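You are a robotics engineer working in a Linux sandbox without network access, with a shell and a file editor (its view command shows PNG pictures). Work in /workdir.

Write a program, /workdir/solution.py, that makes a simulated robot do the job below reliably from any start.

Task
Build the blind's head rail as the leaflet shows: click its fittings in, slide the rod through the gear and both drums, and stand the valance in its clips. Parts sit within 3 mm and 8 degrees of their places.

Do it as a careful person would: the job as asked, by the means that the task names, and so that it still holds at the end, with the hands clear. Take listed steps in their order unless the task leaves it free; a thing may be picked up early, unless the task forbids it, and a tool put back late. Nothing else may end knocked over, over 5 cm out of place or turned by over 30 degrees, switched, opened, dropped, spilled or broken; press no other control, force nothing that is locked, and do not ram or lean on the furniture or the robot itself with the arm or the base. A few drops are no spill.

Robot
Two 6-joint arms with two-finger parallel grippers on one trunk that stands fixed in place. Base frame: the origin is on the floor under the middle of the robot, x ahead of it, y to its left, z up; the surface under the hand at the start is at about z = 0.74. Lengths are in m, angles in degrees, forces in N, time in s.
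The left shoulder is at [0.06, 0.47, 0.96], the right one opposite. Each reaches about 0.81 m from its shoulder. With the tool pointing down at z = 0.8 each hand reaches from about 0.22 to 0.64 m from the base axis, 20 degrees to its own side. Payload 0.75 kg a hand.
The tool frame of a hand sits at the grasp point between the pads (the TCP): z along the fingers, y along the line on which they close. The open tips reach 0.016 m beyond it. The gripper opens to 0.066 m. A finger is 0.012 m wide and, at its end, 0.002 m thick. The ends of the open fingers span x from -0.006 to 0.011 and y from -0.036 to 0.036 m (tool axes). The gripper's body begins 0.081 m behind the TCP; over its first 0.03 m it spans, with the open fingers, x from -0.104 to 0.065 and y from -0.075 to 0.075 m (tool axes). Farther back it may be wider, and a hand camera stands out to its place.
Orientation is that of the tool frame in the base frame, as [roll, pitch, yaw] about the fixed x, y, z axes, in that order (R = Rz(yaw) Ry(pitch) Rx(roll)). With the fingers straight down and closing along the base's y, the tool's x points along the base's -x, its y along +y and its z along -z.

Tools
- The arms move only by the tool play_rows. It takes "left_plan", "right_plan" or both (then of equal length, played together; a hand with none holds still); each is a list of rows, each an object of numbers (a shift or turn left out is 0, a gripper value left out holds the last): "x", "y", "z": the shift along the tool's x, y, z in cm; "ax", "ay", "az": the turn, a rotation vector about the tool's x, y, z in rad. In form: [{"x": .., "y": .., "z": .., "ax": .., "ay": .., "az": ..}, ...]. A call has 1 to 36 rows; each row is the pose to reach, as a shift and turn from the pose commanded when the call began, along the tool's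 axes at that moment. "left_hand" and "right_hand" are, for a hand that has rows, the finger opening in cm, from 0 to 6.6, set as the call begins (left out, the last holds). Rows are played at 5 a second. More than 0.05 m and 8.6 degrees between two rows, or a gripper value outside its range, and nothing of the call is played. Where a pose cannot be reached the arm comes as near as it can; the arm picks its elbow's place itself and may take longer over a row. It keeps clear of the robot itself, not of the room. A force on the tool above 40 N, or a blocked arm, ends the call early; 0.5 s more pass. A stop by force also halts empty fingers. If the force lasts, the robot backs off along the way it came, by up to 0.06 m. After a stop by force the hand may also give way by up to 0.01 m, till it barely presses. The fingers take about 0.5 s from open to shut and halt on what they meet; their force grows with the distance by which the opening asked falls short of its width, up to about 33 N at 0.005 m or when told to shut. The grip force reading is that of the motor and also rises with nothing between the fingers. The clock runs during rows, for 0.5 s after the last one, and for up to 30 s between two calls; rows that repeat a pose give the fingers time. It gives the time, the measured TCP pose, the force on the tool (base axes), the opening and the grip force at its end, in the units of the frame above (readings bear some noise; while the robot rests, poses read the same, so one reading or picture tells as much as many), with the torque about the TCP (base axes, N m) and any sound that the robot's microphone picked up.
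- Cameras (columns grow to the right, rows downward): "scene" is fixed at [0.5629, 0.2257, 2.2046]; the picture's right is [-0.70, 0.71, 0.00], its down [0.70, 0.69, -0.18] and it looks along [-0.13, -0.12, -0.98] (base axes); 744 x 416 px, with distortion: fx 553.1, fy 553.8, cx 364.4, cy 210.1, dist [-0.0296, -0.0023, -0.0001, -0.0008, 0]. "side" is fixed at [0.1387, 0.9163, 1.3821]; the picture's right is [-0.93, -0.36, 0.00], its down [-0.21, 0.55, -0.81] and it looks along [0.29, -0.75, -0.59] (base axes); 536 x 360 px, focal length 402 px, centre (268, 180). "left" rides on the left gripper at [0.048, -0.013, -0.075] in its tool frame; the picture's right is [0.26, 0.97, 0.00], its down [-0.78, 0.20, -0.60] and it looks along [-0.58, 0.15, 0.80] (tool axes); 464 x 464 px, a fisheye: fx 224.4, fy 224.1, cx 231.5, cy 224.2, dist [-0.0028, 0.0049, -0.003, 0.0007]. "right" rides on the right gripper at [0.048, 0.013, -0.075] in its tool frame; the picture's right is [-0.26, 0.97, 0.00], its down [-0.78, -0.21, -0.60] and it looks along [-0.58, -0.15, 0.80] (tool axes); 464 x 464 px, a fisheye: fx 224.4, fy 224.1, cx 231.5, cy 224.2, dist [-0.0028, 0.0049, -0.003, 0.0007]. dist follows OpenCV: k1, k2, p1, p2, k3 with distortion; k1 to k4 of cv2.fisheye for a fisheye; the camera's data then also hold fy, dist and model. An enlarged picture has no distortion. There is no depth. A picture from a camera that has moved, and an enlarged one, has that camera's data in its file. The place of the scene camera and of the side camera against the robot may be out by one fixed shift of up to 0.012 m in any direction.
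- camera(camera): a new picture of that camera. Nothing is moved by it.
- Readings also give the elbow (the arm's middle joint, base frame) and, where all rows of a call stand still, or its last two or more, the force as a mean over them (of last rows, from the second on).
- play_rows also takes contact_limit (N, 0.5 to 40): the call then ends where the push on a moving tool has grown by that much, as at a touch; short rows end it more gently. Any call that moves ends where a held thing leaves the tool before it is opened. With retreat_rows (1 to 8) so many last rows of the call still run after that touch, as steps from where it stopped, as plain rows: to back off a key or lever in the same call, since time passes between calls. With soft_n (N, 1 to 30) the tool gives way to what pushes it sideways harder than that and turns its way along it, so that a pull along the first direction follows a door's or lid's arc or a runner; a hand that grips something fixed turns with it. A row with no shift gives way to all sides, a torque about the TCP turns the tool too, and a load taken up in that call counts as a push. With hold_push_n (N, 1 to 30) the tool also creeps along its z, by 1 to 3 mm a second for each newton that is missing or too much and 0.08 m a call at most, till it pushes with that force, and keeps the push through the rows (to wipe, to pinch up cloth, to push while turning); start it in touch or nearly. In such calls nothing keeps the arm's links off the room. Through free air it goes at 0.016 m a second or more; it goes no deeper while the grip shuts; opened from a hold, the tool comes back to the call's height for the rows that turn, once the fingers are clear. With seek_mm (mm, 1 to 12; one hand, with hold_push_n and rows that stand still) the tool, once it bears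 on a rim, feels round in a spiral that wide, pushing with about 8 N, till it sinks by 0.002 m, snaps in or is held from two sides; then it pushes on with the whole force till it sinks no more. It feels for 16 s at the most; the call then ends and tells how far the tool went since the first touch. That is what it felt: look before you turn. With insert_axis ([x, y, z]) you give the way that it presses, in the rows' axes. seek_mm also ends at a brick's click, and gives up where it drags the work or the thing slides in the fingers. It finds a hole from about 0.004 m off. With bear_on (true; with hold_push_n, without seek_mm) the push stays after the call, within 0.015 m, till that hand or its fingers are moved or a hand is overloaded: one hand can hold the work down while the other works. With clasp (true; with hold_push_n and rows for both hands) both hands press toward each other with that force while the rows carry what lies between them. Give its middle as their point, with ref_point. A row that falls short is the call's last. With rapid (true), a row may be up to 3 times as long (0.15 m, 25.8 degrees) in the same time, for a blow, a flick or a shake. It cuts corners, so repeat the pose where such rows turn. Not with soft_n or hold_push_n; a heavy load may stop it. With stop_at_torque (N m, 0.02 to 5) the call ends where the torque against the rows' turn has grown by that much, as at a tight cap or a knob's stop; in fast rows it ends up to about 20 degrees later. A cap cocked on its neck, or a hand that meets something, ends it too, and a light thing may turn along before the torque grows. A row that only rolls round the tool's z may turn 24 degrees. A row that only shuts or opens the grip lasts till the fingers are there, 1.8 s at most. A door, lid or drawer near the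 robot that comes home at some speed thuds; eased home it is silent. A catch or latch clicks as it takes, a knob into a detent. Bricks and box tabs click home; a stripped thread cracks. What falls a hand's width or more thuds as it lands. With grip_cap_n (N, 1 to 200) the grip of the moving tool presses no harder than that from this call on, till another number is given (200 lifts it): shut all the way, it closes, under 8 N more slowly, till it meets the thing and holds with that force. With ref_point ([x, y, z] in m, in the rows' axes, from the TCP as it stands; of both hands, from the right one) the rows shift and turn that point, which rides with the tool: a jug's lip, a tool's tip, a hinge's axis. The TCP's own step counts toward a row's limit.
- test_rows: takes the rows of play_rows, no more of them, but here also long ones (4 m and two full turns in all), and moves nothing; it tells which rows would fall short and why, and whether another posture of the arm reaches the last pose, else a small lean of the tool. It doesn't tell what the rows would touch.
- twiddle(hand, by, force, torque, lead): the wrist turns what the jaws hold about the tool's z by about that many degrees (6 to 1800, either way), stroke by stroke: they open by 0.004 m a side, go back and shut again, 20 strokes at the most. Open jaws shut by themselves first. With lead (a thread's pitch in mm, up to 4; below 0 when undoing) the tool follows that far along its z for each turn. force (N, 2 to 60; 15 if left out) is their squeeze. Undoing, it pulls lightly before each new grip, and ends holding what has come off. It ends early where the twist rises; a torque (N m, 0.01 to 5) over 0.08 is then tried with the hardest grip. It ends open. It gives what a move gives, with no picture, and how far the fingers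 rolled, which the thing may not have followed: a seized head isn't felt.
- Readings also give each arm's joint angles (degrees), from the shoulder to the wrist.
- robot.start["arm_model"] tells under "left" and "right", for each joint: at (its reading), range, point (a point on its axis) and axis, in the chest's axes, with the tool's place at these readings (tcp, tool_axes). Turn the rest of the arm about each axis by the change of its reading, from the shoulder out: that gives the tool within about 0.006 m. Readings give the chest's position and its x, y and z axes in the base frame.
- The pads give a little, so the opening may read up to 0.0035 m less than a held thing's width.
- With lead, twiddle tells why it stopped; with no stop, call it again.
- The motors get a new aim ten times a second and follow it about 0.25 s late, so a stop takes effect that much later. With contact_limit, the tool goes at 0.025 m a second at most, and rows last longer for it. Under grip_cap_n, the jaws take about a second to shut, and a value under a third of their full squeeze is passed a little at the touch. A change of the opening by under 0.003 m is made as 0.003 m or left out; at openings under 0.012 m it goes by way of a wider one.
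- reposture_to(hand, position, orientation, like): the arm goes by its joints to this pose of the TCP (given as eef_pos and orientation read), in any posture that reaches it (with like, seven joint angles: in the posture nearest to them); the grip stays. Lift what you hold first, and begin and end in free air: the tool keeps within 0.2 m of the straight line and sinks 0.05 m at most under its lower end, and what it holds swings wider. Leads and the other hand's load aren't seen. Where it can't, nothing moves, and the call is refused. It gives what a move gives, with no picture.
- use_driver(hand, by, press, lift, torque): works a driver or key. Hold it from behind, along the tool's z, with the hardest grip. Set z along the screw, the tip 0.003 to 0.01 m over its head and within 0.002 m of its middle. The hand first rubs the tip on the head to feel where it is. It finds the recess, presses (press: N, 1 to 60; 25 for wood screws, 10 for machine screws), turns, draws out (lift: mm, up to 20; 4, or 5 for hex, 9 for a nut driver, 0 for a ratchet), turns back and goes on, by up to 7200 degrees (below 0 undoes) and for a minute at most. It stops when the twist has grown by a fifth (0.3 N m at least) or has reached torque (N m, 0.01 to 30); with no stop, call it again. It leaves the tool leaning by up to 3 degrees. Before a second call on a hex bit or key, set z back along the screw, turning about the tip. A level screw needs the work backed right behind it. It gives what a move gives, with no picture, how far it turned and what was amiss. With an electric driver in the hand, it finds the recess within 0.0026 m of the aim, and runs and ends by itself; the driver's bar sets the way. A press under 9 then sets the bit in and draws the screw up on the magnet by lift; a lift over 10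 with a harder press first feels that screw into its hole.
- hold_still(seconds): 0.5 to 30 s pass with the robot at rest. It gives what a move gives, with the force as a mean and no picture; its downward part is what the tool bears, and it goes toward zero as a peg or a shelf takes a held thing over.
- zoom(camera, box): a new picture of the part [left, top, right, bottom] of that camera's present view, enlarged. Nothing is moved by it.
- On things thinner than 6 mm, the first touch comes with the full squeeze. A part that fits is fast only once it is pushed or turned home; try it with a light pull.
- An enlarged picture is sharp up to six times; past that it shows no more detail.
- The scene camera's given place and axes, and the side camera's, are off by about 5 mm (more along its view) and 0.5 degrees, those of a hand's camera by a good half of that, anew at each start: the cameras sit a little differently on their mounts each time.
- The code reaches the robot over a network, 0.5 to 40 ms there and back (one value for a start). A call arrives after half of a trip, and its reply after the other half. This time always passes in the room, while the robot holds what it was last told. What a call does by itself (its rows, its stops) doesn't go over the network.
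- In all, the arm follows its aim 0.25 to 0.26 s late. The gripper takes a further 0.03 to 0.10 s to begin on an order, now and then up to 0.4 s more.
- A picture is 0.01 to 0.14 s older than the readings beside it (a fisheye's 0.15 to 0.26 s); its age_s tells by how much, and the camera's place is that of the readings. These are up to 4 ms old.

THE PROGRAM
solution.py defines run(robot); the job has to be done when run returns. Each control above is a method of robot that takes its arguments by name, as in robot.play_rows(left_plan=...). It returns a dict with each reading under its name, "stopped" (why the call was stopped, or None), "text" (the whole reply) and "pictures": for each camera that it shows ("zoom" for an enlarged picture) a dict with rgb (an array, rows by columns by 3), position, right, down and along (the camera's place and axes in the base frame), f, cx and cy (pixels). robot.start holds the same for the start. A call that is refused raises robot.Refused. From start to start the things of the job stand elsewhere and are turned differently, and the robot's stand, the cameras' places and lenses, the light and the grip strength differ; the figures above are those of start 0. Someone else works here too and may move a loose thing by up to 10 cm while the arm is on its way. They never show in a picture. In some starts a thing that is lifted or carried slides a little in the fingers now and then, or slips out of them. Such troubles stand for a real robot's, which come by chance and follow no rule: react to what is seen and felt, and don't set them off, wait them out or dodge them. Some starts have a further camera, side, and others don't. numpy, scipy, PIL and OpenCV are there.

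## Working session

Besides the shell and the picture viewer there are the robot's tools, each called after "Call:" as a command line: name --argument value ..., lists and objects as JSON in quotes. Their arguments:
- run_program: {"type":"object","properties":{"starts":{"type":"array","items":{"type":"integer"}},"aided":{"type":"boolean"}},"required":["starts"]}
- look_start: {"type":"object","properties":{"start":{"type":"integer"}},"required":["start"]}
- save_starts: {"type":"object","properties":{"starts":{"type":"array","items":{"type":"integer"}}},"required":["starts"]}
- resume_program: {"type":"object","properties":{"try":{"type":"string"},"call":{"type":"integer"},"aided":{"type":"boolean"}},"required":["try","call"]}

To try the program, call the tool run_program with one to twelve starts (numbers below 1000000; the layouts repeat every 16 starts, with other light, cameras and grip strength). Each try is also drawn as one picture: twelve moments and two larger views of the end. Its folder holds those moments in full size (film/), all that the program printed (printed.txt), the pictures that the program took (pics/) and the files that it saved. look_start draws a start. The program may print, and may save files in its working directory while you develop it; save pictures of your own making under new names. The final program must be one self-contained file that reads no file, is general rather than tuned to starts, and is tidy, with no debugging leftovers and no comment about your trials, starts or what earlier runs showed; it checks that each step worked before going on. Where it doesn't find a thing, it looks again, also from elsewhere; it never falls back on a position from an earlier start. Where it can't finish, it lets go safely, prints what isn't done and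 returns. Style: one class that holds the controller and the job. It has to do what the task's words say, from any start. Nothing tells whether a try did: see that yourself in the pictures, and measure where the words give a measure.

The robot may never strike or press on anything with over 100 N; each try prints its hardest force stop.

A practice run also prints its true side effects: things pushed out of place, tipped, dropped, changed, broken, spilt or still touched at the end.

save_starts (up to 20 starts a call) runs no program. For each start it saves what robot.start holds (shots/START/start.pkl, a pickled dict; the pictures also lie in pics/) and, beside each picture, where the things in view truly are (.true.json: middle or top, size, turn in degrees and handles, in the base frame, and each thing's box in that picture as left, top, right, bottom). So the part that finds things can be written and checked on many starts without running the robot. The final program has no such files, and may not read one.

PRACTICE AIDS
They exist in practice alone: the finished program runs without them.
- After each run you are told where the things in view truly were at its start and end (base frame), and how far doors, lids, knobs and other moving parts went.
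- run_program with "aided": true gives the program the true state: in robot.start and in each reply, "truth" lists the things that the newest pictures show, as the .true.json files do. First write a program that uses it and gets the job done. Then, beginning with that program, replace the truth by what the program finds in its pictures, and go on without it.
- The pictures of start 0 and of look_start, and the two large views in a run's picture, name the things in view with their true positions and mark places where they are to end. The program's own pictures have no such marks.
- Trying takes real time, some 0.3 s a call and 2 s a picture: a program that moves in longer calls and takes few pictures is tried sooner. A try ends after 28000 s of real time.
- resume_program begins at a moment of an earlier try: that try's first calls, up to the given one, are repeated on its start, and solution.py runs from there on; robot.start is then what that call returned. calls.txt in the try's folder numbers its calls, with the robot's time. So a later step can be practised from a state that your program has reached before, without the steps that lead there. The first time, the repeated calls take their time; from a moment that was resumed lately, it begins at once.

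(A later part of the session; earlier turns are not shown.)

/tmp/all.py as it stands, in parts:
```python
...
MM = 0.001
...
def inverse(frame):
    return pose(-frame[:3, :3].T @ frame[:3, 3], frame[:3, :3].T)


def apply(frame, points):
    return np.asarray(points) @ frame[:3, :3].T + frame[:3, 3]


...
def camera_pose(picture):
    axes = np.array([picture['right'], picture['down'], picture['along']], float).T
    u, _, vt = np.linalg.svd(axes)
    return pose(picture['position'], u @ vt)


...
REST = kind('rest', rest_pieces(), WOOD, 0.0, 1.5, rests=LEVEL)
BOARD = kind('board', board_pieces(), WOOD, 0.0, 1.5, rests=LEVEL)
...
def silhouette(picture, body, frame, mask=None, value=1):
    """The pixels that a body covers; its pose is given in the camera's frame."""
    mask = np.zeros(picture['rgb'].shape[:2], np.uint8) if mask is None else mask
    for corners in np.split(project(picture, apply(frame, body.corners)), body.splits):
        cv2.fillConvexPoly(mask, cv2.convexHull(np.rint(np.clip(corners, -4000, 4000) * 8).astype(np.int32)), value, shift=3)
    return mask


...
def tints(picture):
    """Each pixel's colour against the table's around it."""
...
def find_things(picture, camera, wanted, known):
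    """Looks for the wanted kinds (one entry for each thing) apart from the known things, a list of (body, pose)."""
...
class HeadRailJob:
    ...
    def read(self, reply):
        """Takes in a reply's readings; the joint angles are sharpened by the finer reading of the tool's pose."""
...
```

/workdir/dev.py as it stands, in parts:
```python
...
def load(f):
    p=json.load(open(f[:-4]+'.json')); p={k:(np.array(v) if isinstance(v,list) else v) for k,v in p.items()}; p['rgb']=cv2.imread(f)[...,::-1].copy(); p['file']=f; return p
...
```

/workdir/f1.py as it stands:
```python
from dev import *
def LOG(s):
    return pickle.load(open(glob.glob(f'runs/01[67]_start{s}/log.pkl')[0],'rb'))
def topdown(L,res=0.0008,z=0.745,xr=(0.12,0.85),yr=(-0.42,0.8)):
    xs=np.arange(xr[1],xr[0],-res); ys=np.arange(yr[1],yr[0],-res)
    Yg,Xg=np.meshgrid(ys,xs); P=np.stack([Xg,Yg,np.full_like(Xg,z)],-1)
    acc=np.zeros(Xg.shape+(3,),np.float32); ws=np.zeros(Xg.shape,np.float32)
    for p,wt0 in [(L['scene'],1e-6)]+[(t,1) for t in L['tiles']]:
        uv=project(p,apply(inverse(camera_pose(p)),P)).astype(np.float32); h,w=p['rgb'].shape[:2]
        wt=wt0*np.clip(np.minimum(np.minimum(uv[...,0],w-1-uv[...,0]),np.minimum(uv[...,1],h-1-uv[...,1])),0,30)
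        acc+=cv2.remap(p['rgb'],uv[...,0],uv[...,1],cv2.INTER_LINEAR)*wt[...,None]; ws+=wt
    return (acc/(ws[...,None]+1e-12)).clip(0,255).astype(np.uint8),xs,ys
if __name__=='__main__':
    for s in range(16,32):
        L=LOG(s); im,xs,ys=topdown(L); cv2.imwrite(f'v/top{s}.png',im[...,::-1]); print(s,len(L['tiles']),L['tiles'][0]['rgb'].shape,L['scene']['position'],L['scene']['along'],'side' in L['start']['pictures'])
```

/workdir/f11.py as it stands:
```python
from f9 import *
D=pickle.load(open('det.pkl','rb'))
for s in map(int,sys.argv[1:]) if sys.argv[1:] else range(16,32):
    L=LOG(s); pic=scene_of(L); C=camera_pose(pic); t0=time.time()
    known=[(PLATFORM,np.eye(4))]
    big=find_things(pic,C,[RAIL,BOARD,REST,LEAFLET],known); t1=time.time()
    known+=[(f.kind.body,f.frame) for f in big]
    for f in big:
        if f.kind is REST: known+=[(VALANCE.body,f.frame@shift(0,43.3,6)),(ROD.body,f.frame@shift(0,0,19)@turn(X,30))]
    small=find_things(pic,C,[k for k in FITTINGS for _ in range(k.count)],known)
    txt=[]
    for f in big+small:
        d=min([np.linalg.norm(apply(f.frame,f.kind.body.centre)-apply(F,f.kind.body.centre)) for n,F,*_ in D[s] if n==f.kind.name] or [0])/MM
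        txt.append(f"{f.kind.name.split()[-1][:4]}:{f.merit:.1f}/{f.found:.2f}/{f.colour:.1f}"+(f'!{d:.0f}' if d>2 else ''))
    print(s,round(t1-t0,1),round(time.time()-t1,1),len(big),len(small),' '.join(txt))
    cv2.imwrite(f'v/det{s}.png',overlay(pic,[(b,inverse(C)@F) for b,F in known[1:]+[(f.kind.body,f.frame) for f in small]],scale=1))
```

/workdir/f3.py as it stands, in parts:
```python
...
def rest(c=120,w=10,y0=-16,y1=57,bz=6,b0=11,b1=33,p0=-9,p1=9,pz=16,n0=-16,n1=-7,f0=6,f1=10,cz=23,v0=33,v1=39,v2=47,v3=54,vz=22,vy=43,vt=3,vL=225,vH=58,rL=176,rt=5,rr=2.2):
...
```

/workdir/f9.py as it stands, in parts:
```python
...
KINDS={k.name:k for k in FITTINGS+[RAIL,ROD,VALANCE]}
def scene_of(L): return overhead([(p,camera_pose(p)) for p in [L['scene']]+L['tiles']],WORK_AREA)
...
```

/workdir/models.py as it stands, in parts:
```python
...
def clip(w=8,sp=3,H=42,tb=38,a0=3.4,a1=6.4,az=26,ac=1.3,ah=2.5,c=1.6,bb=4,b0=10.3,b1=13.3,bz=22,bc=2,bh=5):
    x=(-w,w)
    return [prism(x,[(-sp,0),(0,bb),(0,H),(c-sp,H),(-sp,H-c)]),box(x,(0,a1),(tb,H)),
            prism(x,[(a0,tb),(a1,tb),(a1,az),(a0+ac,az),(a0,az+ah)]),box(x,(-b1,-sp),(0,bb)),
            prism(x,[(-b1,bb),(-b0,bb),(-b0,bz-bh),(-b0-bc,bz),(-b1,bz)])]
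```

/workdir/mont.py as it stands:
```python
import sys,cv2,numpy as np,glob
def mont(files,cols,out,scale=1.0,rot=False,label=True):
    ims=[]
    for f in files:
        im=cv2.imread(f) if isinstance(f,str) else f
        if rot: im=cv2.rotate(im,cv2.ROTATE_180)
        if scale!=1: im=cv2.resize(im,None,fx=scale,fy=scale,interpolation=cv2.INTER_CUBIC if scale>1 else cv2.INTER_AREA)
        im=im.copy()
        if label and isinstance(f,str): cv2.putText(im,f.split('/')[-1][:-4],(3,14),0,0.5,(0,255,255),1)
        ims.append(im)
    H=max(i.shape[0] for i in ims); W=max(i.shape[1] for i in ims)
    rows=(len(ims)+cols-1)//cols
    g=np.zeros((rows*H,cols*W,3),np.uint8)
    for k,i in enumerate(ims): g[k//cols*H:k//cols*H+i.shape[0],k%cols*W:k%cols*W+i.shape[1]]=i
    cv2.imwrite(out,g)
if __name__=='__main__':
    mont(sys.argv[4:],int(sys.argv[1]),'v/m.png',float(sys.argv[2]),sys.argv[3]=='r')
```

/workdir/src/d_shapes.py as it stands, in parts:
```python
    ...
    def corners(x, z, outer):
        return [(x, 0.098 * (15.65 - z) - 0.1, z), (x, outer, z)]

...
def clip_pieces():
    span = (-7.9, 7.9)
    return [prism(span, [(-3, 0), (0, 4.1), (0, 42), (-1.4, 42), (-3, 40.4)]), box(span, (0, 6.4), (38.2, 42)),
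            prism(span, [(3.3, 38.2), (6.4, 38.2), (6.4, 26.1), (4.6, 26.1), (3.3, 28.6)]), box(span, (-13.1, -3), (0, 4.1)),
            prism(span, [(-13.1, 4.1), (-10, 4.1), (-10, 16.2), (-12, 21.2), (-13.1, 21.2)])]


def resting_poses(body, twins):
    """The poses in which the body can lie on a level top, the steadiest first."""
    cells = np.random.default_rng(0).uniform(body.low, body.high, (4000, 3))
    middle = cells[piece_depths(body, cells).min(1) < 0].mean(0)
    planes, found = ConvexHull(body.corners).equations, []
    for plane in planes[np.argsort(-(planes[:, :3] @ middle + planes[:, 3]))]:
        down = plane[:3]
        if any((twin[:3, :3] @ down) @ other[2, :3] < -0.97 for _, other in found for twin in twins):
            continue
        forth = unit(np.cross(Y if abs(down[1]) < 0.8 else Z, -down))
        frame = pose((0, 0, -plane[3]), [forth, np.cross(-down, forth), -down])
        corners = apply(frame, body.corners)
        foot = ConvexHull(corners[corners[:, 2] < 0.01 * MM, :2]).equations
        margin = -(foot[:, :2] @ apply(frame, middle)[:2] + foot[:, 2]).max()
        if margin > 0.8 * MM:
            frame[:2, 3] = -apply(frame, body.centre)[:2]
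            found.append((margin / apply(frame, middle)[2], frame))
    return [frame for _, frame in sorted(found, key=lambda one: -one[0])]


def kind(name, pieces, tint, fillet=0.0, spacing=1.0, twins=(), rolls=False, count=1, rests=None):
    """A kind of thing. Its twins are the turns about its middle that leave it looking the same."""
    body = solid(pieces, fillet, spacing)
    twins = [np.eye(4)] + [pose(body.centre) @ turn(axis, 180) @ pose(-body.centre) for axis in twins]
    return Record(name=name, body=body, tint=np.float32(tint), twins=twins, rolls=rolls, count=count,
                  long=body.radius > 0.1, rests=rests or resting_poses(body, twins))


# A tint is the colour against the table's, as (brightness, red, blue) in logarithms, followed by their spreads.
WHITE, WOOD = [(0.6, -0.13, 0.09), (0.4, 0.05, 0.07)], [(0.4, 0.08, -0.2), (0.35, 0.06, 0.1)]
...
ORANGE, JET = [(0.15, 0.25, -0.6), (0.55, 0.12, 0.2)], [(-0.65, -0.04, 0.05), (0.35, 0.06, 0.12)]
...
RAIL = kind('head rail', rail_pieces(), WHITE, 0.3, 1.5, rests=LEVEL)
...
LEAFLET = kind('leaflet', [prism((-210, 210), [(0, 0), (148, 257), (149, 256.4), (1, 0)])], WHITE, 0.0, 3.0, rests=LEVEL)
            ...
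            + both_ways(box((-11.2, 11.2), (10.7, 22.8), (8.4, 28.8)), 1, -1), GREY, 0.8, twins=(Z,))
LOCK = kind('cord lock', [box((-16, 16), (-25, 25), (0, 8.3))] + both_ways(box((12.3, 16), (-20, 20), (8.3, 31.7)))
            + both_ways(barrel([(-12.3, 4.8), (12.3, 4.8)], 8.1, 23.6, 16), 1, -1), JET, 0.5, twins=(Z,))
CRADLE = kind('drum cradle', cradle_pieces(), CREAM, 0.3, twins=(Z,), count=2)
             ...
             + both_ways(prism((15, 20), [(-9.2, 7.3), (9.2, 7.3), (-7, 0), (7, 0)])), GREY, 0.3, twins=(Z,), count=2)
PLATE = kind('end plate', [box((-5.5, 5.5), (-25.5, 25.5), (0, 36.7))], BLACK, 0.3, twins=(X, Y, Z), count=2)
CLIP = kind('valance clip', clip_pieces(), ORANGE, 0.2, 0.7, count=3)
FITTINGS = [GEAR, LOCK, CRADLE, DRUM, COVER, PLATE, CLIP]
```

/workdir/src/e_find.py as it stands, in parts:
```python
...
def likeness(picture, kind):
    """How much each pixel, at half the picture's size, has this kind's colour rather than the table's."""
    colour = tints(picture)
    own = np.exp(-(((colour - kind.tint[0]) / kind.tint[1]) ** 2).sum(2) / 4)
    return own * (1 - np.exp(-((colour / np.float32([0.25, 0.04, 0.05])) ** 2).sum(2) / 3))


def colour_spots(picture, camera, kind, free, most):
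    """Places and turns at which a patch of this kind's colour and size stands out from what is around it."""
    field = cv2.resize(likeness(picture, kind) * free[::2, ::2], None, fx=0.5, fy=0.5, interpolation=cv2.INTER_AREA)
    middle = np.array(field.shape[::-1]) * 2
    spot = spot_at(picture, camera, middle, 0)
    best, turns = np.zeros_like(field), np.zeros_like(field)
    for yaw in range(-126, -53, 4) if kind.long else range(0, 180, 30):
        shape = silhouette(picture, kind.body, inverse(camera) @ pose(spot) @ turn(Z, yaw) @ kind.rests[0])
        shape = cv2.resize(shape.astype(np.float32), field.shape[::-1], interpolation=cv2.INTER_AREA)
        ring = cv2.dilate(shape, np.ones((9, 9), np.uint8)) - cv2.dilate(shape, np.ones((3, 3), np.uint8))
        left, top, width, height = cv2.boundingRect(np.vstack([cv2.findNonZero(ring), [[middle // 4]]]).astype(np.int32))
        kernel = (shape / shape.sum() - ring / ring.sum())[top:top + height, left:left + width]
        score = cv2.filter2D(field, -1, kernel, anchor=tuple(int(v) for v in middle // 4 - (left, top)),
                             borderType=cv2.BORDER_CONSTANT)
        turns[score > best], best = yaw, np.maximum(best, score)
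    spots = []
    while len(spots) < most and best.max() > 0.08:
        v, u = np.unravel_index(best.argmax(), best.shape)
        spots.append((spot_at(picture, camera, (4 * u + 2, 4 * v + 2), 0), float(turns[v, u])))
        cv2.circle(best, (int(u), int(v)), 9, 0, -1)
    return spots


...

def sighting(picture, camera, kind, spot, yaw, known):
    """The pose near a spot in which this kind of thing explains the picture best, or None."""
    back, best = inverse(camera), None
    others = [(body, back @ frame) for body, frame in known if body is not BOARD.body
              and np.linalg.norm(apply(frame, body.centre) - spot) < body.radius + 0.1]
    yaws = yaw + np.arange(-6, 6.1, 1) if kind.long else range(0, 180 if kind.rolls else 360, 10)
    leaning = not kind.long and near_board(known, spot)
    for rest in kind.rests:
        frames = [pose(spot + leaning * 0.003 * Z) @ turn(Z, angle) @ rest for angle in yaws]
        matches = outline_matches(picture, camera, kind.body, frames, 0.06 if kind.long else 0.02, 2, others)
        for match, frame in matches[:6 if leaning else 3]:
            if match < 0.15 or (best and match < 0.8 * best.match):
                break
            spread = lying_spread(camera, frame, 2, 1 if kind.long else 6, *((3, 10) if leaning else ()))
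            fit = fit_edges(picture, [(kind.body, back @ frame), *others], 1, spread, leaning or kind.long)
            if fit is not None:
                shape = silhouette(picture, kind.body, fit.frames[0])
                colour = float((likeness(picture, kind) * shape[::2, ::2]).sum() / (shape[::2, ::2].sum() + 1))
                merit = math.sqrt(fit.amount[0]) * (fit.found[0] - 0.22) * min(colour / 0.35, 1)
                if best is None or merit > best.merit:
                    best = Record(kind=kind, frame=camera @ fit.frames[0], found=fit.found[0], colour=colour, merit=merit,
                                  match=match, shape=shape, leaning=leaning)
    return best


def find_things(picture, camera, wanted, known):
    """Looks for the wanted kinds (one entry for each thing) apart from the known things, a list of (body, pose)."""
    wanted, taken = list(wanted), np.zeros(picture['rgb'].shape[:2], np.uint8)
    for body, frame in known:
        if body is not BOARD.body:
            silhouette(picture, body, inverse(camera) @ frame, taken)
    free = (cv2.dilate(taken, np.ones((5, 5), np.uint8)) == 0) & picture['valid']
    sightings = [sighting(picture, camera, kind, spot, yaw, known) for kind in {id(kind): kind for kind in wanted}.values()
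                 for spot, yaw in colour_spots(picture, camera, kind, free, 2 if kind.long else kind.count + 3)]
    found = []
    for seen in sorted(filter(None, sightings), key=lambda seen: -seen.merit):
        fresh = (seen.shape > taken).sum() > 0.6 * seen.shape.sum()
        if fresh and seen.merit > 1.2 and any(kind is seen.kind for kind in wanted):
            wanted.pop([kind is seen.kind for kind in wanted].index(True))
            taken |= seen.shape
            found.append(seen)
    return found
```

```bash
cd /workdir; cat > f12.py <<'EOF'
from f9 import *
D=pickle.load(open('det.pkl','rb'))
W=np.full((900,1800,3),255,np.uint8)
def put(v,col):
    for k,(a,b) in enumerate(((0,2),(0,1))):
        u=((v[:,a]+1.5)/3*900).astype(int).clip(0,899)+900*k; w=(450-v[:,b]*(300 if b==2 else 600)).astype(int).clip(0,899)
        W[w,u]=col
S={}
for s in range(16,32):
    L=LOG(s); pic=scene_of(L); C=camera_pose(pic); t=tints(pic); tk=np.zeros(pic['rgb'].shape[:2],np.uint8)
    big=find_things(pic,C,[BOARD,REST],[])
    for n,F,*_ in D[s]+[(f.kind.name,f.frame) for f in big]:
        k={**KINDS,'board':BOARD,'rest':REST}[n]
        m=cv2.erode(silhouette(pic,k.body,inverse(C)@F),np.ones((3,3)))[::2,::2]>0
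        S.setdefault(n,[]).append(t[m]); silhouette(pic,k.body,inverse(C)@F,tk)
    S.setdefault('table',[]).append(t[150:330,100:700][cv2.dilate(tk,np.ones((5,5)))[::2,::2][150:330,100:700]==0][::20])
for n,col,st in (('table',(150,150,150),1),('board',(0,160,0),8),('cord lock',(0,0,0),1),('valance clip',(0,100,255),1),('end plate',(255,0,0),3)): put(np.vstack(S[n])[::st],col)
for k in (0,1):
    for g in np.arange(-1.5,1.6,0.5):
        u=int((g+1.5)/3*900)+900*k; cv2.line(W,(u,0),(u,899),(220,220,220)); cv2.putText(W,f'{g:.1f}',(u,890),0,0.5,(0,0,0))
    for g in np.arange(-1.5,1.6,0.25):
        w=int(450-g*(300,600)[k]); cv2.line(W,(900*k,w),(900*k+899,w),(220,220,220)); cv2.putText(W,f'{g:.2f}',(900*k,w),0,0.5,(0,0,0))
cv2.imwrite('v/m.png',W)
EOF
python3 f12.py
```

```text
(no output)
```

View /workdir/v/m.png

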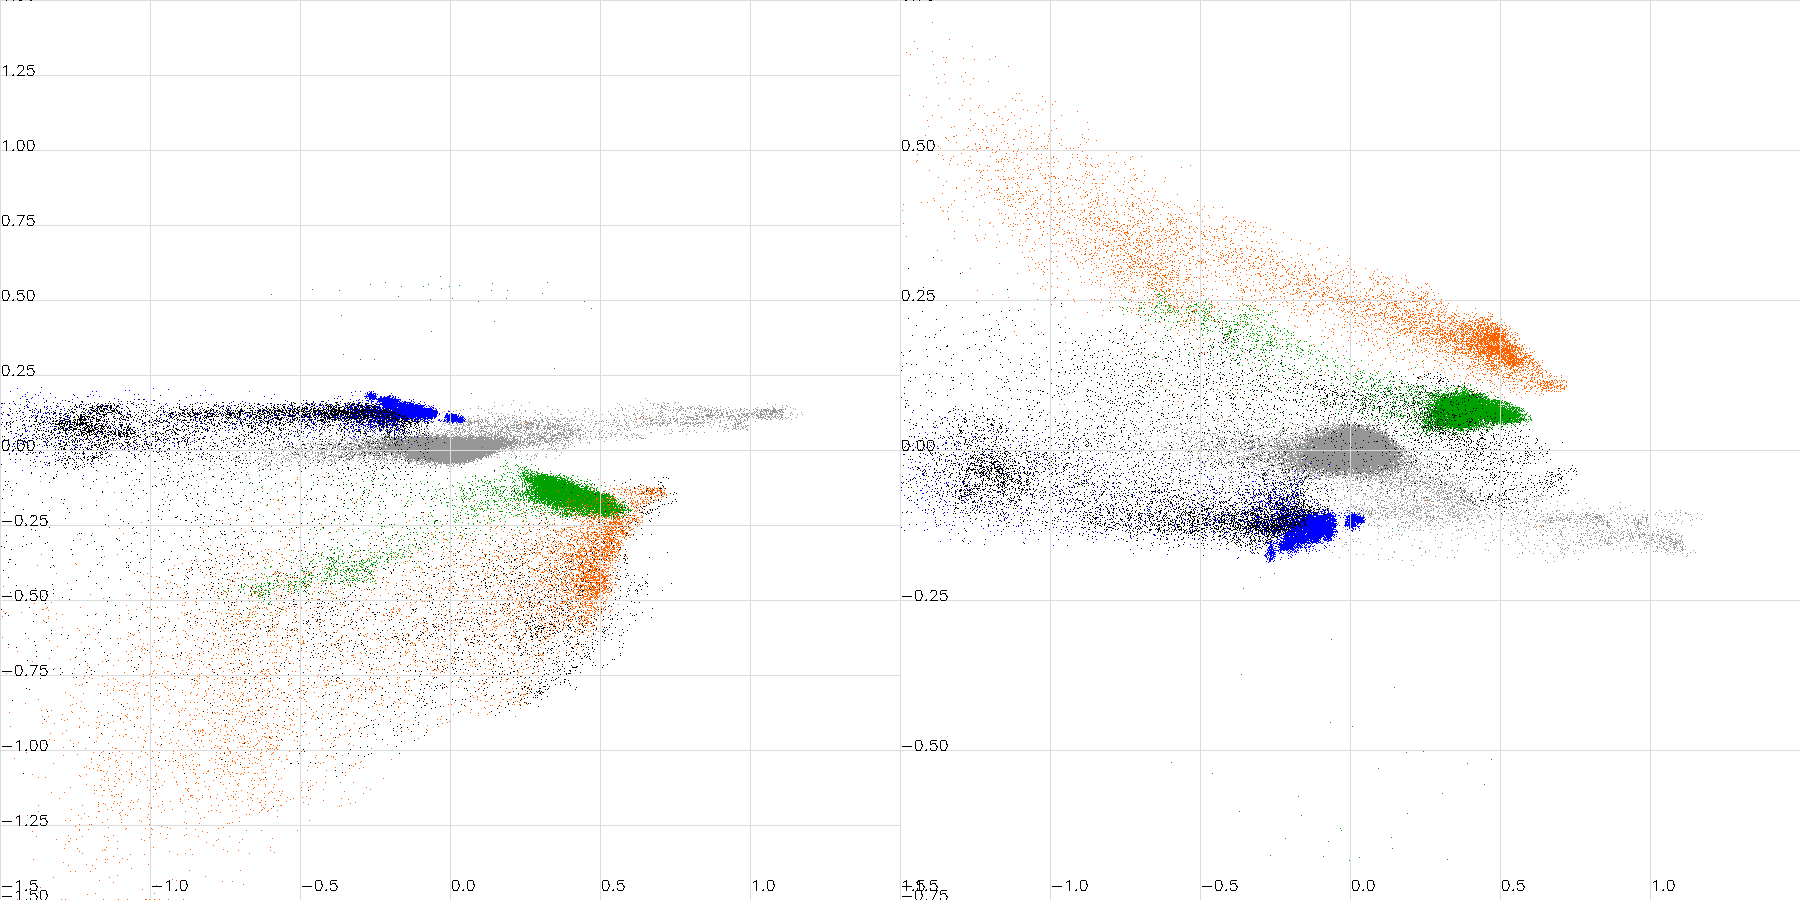

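```bash
cd /workdir; python3 - <<'EOF'
s=open('src/d_shapes.py').read()
a=s.index("# A tint is"); b=s.index("LEVEL =")
s=s[:a]+'''# A tint is a list of shades: (brightness, red, blue) against the table in logarithms, then their spreads.
WHITE = [(0.6, -0.13, 0.09, 0.4, 0.05, 0.07)]
GREY = [(0.4, -0.18, 0.16, 0.35, 0.05, 0.06)]
CREAM = [(0.67, -0.1, -0.01, 0.3, 0.04, 0.06)]
BLUE = [(0.0, -0.58, 0.52, 0.45, 0.2, 0.16)]
WOOD = [(0.4, 0.065, -0.16, 0.25, 0.04, 0.08), (-0.35, 0.2, -0.38, 0.3, 0.05, 0.1)]
BLACK = [(-0.25, -0.125, 0.125, 0.35, 0.05, 0.06), (-1.15, -0.04, 0.06, 0.3, 0.08, 0.1)]
BRASS = [(0.1, 0.04, -0.6, 0.5, 0.07, 0.2)]
ORANGE = [(0.52, 0.18, -0.4, 0.2, 0.04, 0.2), (-0.1, 0.29, -0.7, 0.3, 0.05, 0.18), (-0.85, 0.41, -1.0, 0.35, 0.08, 0.22)]

'''+s[b:]
s=s.replace("23.6, 16), 1, -1), JET,","23.6, 16), 1, -1), BLACK + BRASS,")
s=s.replace("found.append((margin / apply(frame, middle)[2], frame))","found.append((margin * foot_area / apply(frame, middle)[2], frame))")
s=s.replace("foot = ConvexHull(corners[corners[:, 2] < 0.01 * MM, :2]).equations\n        margin = -(foot[:, :2] @ apply(frame, middle)[:2] + foot[:, 2]).max()","foot = ConvexHull(corners[corners[:, 2] < 0.01 * MM, :2]).equations\n        margin = -(foot[:, :2] @ apply(frame, middle)[:2] + foot[:, 2]).max()")
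s=s.replace("margin * foot_area / apply","margin / apply")
s=s.replace("CLIP = kind('valance clip', clip_pieces(), ORANGE, 0.2, 0.7, count=3)","CLIP = kind('valance clip', clip_pieces(), ORANGE, 0.2, 0.7, count=3)\nCLIP.rests.sort(key=lambda rest: -abs(rest[2, 0]))")
open('src/d_shapes.py','w').write(s)
s=open('src/e_find.py').read()
s=s.replace("""    colour = tints(picture)
    own = np.exp(-(((colour - kind.tint[0]) / kind.tint[1]) ** 2).sum(2) / 4)
    return own * (1 - np.exp(-((colour / np.float32([0.25, 0.04, 0.05])) ** 2).sum(2) / 3))
""","""    def distance(shade):
        return cv2.transform(((tints(picture) - shade[:3]) / shade[3:]) ** 2, np.ones((1, 3)))

    if kind.name not in picture:
        own = np.exp(-np.min([distance(shade) for shade in kind.tint], axis=0) / 4)
        picture[kind.name] = own * (1 - np.exp(-distance(np.float32([0, 0, 0, 0.25, 0.04, 0.05])) / 3))
    return picture[kind.name]
""").replace("2 if kind.long else kind.count + 3","2 if kind.long else 6")
open('src/e_find.py','w').write(s)
EOF
sed -i 's|txt.append(f"{f.kind|if d>2 or f.merit<2.5 or f.colour<0.4: txt.append(f"{f.kind|' f11.py
(python3 f11.py 16 17 18 19 20 21 22 23 > /tmp/a &  python3 f11.py 24 25 26 27 28 29 30 31 > /tmp/b; wait); cat /tmp/a /tmp/b; python3 -c "
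from mont import mont
mont([f'v/det{s}.png' for s in (18,25,20,28)],2,'v/m.png',0.62)"
```

```text
16 1.2 6.6 4 13 clip:4.6/0.82/0.3 plat:4.2/0.63/0.8!3 drum:1.4/0.37/0.8
17 1.3 6.1 4 13 clip:6.5/0.87/0.7!6 clip:4.2/0.62/0.4 lock:3.2/0.46/0.6!7 drum:2.3/0.44/0.8
18 1.3 6.1 4 12 clip:5.4/0.65/0.6!7 drum:2.2/0.43/0.8
19 1.3 5.9 4 13 drum:2.1/0.43/0.8!3 drum:1.9/0.41/0.8
20 1.2 5.9 4 13 drum:2.4/0.46/0.8!4 drum:1.8/0.39/0.8
21 1.2 5.8 4 13 clip:5.6/0.74/0.7!2 drum:2.3/0.45/0.8 drum:2.2/0.43/0.8
22 1.2 5.9 4 12 clip:5.1/0.89/0.3 plat:4.1/0.61/0.9!2 drum:2.3/0.44/0.8 drum:1.8/0.40/0.7
23 1.2 5.7 4 12 drum:2.1/0.43/0.8 clip:1.4/0.58/0.1!93
24 1.4 6.4 4 13 clip:6.0/0.88/0.3!3
25 1.3 6.3 4 13 leaf:4.5/0.41/0.4 clip:3.5/0.58/0.4!4
26 1.2 6.4 4 13 
27 1.3 5.9 4 13 plat:3.9/0.59/0.7!2 drum:2.5/0.46/0.8
28 1.3 6.2 4 13 clip:6.0/0.80/0.7!3 lock:3.5/0.56/0.7!4 drum:2.0/0.42/0.8!3 drum:2.0/0.43/0.7
29 1.3 5.9 4 13 plat:3.4/0.54/0.9!2 drum:2.5/0.46/0.8 gear:2.2/0.38/0.7 drum:1.5/0.37/0.8
30 1.1 6.0 4 13 
31 1.1 5.4 4 12 drum:2.1/0.49/0.7
```

View /workdir/v/m.png

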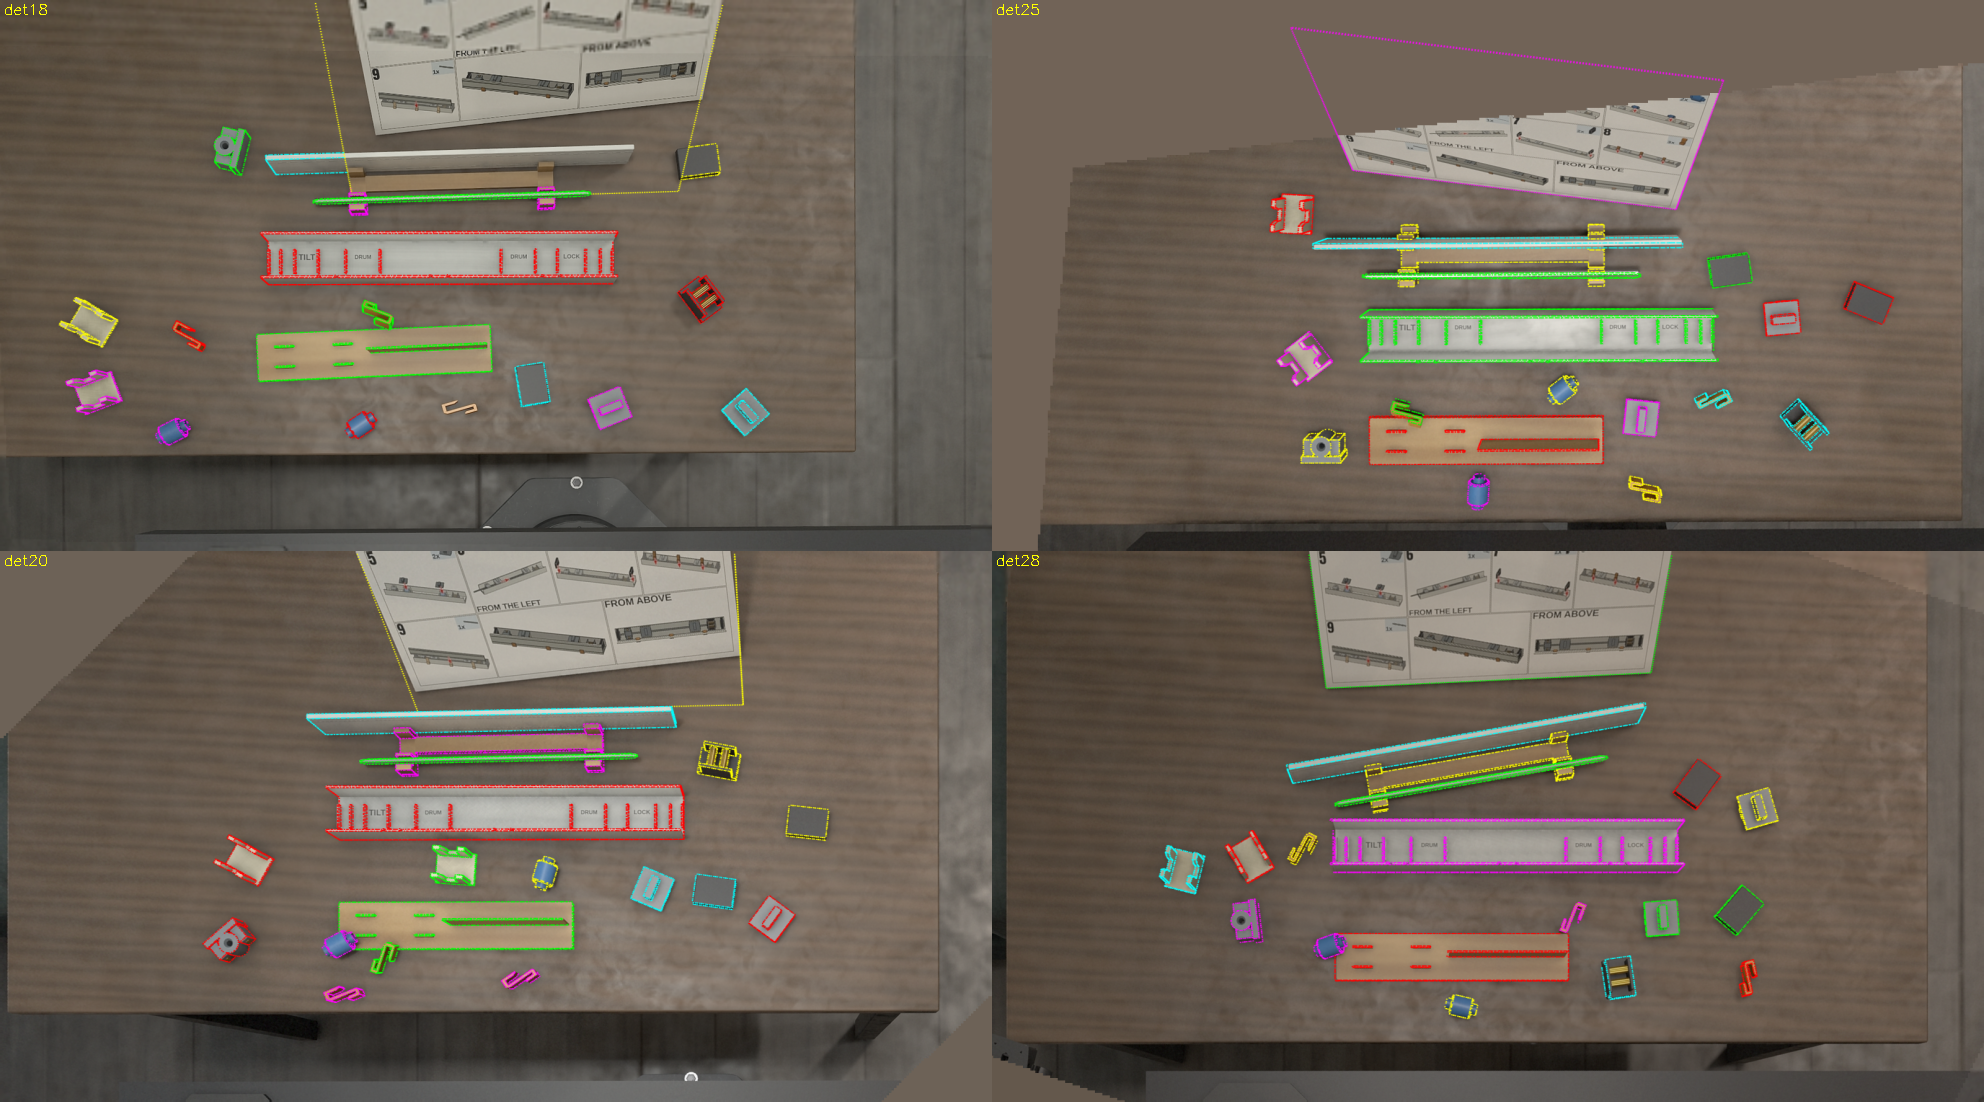

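```bash
cd /workdir; python3 - <<'EOF'
s=open('src/e_find.py').read()
s=s.replace("field = cv2.resize(likeness(picture, kind) * free[::2, ::2], None,","field = cv2.resize((likeness(picture, kind) - 0.3 * kind.long) * free, None,")
s=s.replace("def sighting(picture, camera, kind, spot, yaw, known):","def sighting(picture, camera, kind, spot, yaw, known, free):")
s=s.replace("float((likeness(picture, kind) * shape[::2, ::2]).sum() / (shape[::2, ::2].sum() + 1))","float(likeness(picture, kind)[(shape[::2, ::2] > 0) & free].sum() / (shape[::2, ::2].sum() + 1))")
s=s.replace("""    for body, frame in known:
        if body is not BOARD.body:
            silhouette(picture, body, inverse(camera) @ frame, taken)
    free = (cv2.dilate(taken, np.ones((5, 5), np.uint8)) == 0) & picture['valid']
""","""    under, margin = taken.copy(), np.ones((5, 5), np.uint8)
    for body, frame in known:
        silhouette(picture, body, inverse(camera) @ frame, under if body is BOARD.body else taken)
    colour = tints(picture)
    wooden = (cv2.dilate(under, margin)[::2, ::2] > 0) & (colour[..., 1] < 0.2 - 0.17 * colour[..., 0]) & (colour[..., 2] < 0)
    free = ((cv2.dilate(taken, margin) == 0) & picture['valid'])[::2, ::2] & ~wooden
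""").replace("spot, yaw, known) for kind","spot, yaw, known, free) for kind")
open('src/e_find.py','w').write(s)
s=open('src/d_shapes.py').read()
s=s.replace("ORANGE = [(0.52, 0.18, -0.4, 0.2, 0.04, 0.2),","ORANGE = [(0.5, 0.14, -0.32, 0.25, 0.06, 0.2),")
open('src/d_shapes.py','w').write(s)
s=open('f11.py').read()
s=s.replace("[RAIL,BOARD,REST,LEAFLET]","[RAIL,BOARD,REST]").replace("    small=find","    lf=find_things(pic,C,[LEAFLET],known); big+=lf; known+=[(f.kind.body,f.frame) for f in lf]\n    small=find").replace("f.merit<2.5 or","f.merit<2 or f.kind is LEAFLET or")
open('f11.py','w').write(s)
EOF
(python3 f11.py 16 17 18 19 20 21 22 23 > /tmp/a &  python3 f11.py 24 25 26 27 28 29 30 31 > /tmp/b; wait); cat /tmp/a /tmp/b; python3 -c "
from mont import mont
mont([f'v/det{s}.png' for s in (18,22,23,31)],2,'v/m.png',0.62)"
```

```text
16 1.1 6.7 4 13 leaf:9.0/0.78/0.8 plat:4.2/0.63/0.8!3 drum:1.4/0.37/0.8
17 1.1 7.0 4 13 leaf:8.4/0.72/0.9 clip:6.5/0.87/0.8!6 lock:3.2/0.46/0.6!7
18 1.1 7.1 4 13 leaf:8.8/0.79/0.8 clip:4.6/0.66/0.6!2
19 1.1 7.0 4 13 leaf:8.8/0.75/0.8 drum:2.1/0.43/0.8!3 drum:1.9/0.41/0.8
20 1.1 6.8 4 13 leaf:9.0/0.80/0.9 drum:2.4/0.46/0.8!4 drum:1.8/0.39/0.8
21 1.0 7.0 4 13 leaf:8.8/0.74/0.8 clip:5.6/0.74/0.6!2
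22 1.1 6.7 4 13 leaf:9.1/0.82/0.9 plat:4.1/0.61/0.9!2 drum:1.8/0.40/0.7
23 1.1 7.0 4 12 leaf:11.6/0.93/0.8
24 1.1 6.5 4 13 leaf:9.1/0.76/0.8 clip:7.0/0.87/0.5!2 clip:5.9/0.81/0.7!6
25 1.1 7.1 4 13 leaf:4.5/0.41/0.4 clip:3.5/0.58/0.4!4
26 1.2 7.3 4 13 leaf:8.3/0.72/0.7 clip:6.2/0.72/0.6!5
27 1.1 6.8 4 13 leaf:8.6/0.80/0.9 plat:3.9/0.59/0.7!2
28 1.1 7.1 4 13 leaf:8.3/0.75/0.9 clip:6.0/0.80/0.7!3 lock:3.5/0.56/0.7!4 drum:2.0/0.42/0.8!3
29 1.1 6.9 4 13 leaf:10.2/0.88/0.9 plat:3.4/0.54/0.9!2 drum:1.5/0.37/0.8
30 1.1 7.1 4 13 leaf:10.9/0.83/0.8
31 1.0 6.7 4 12 leaf:8.4/0.72/0.8
```

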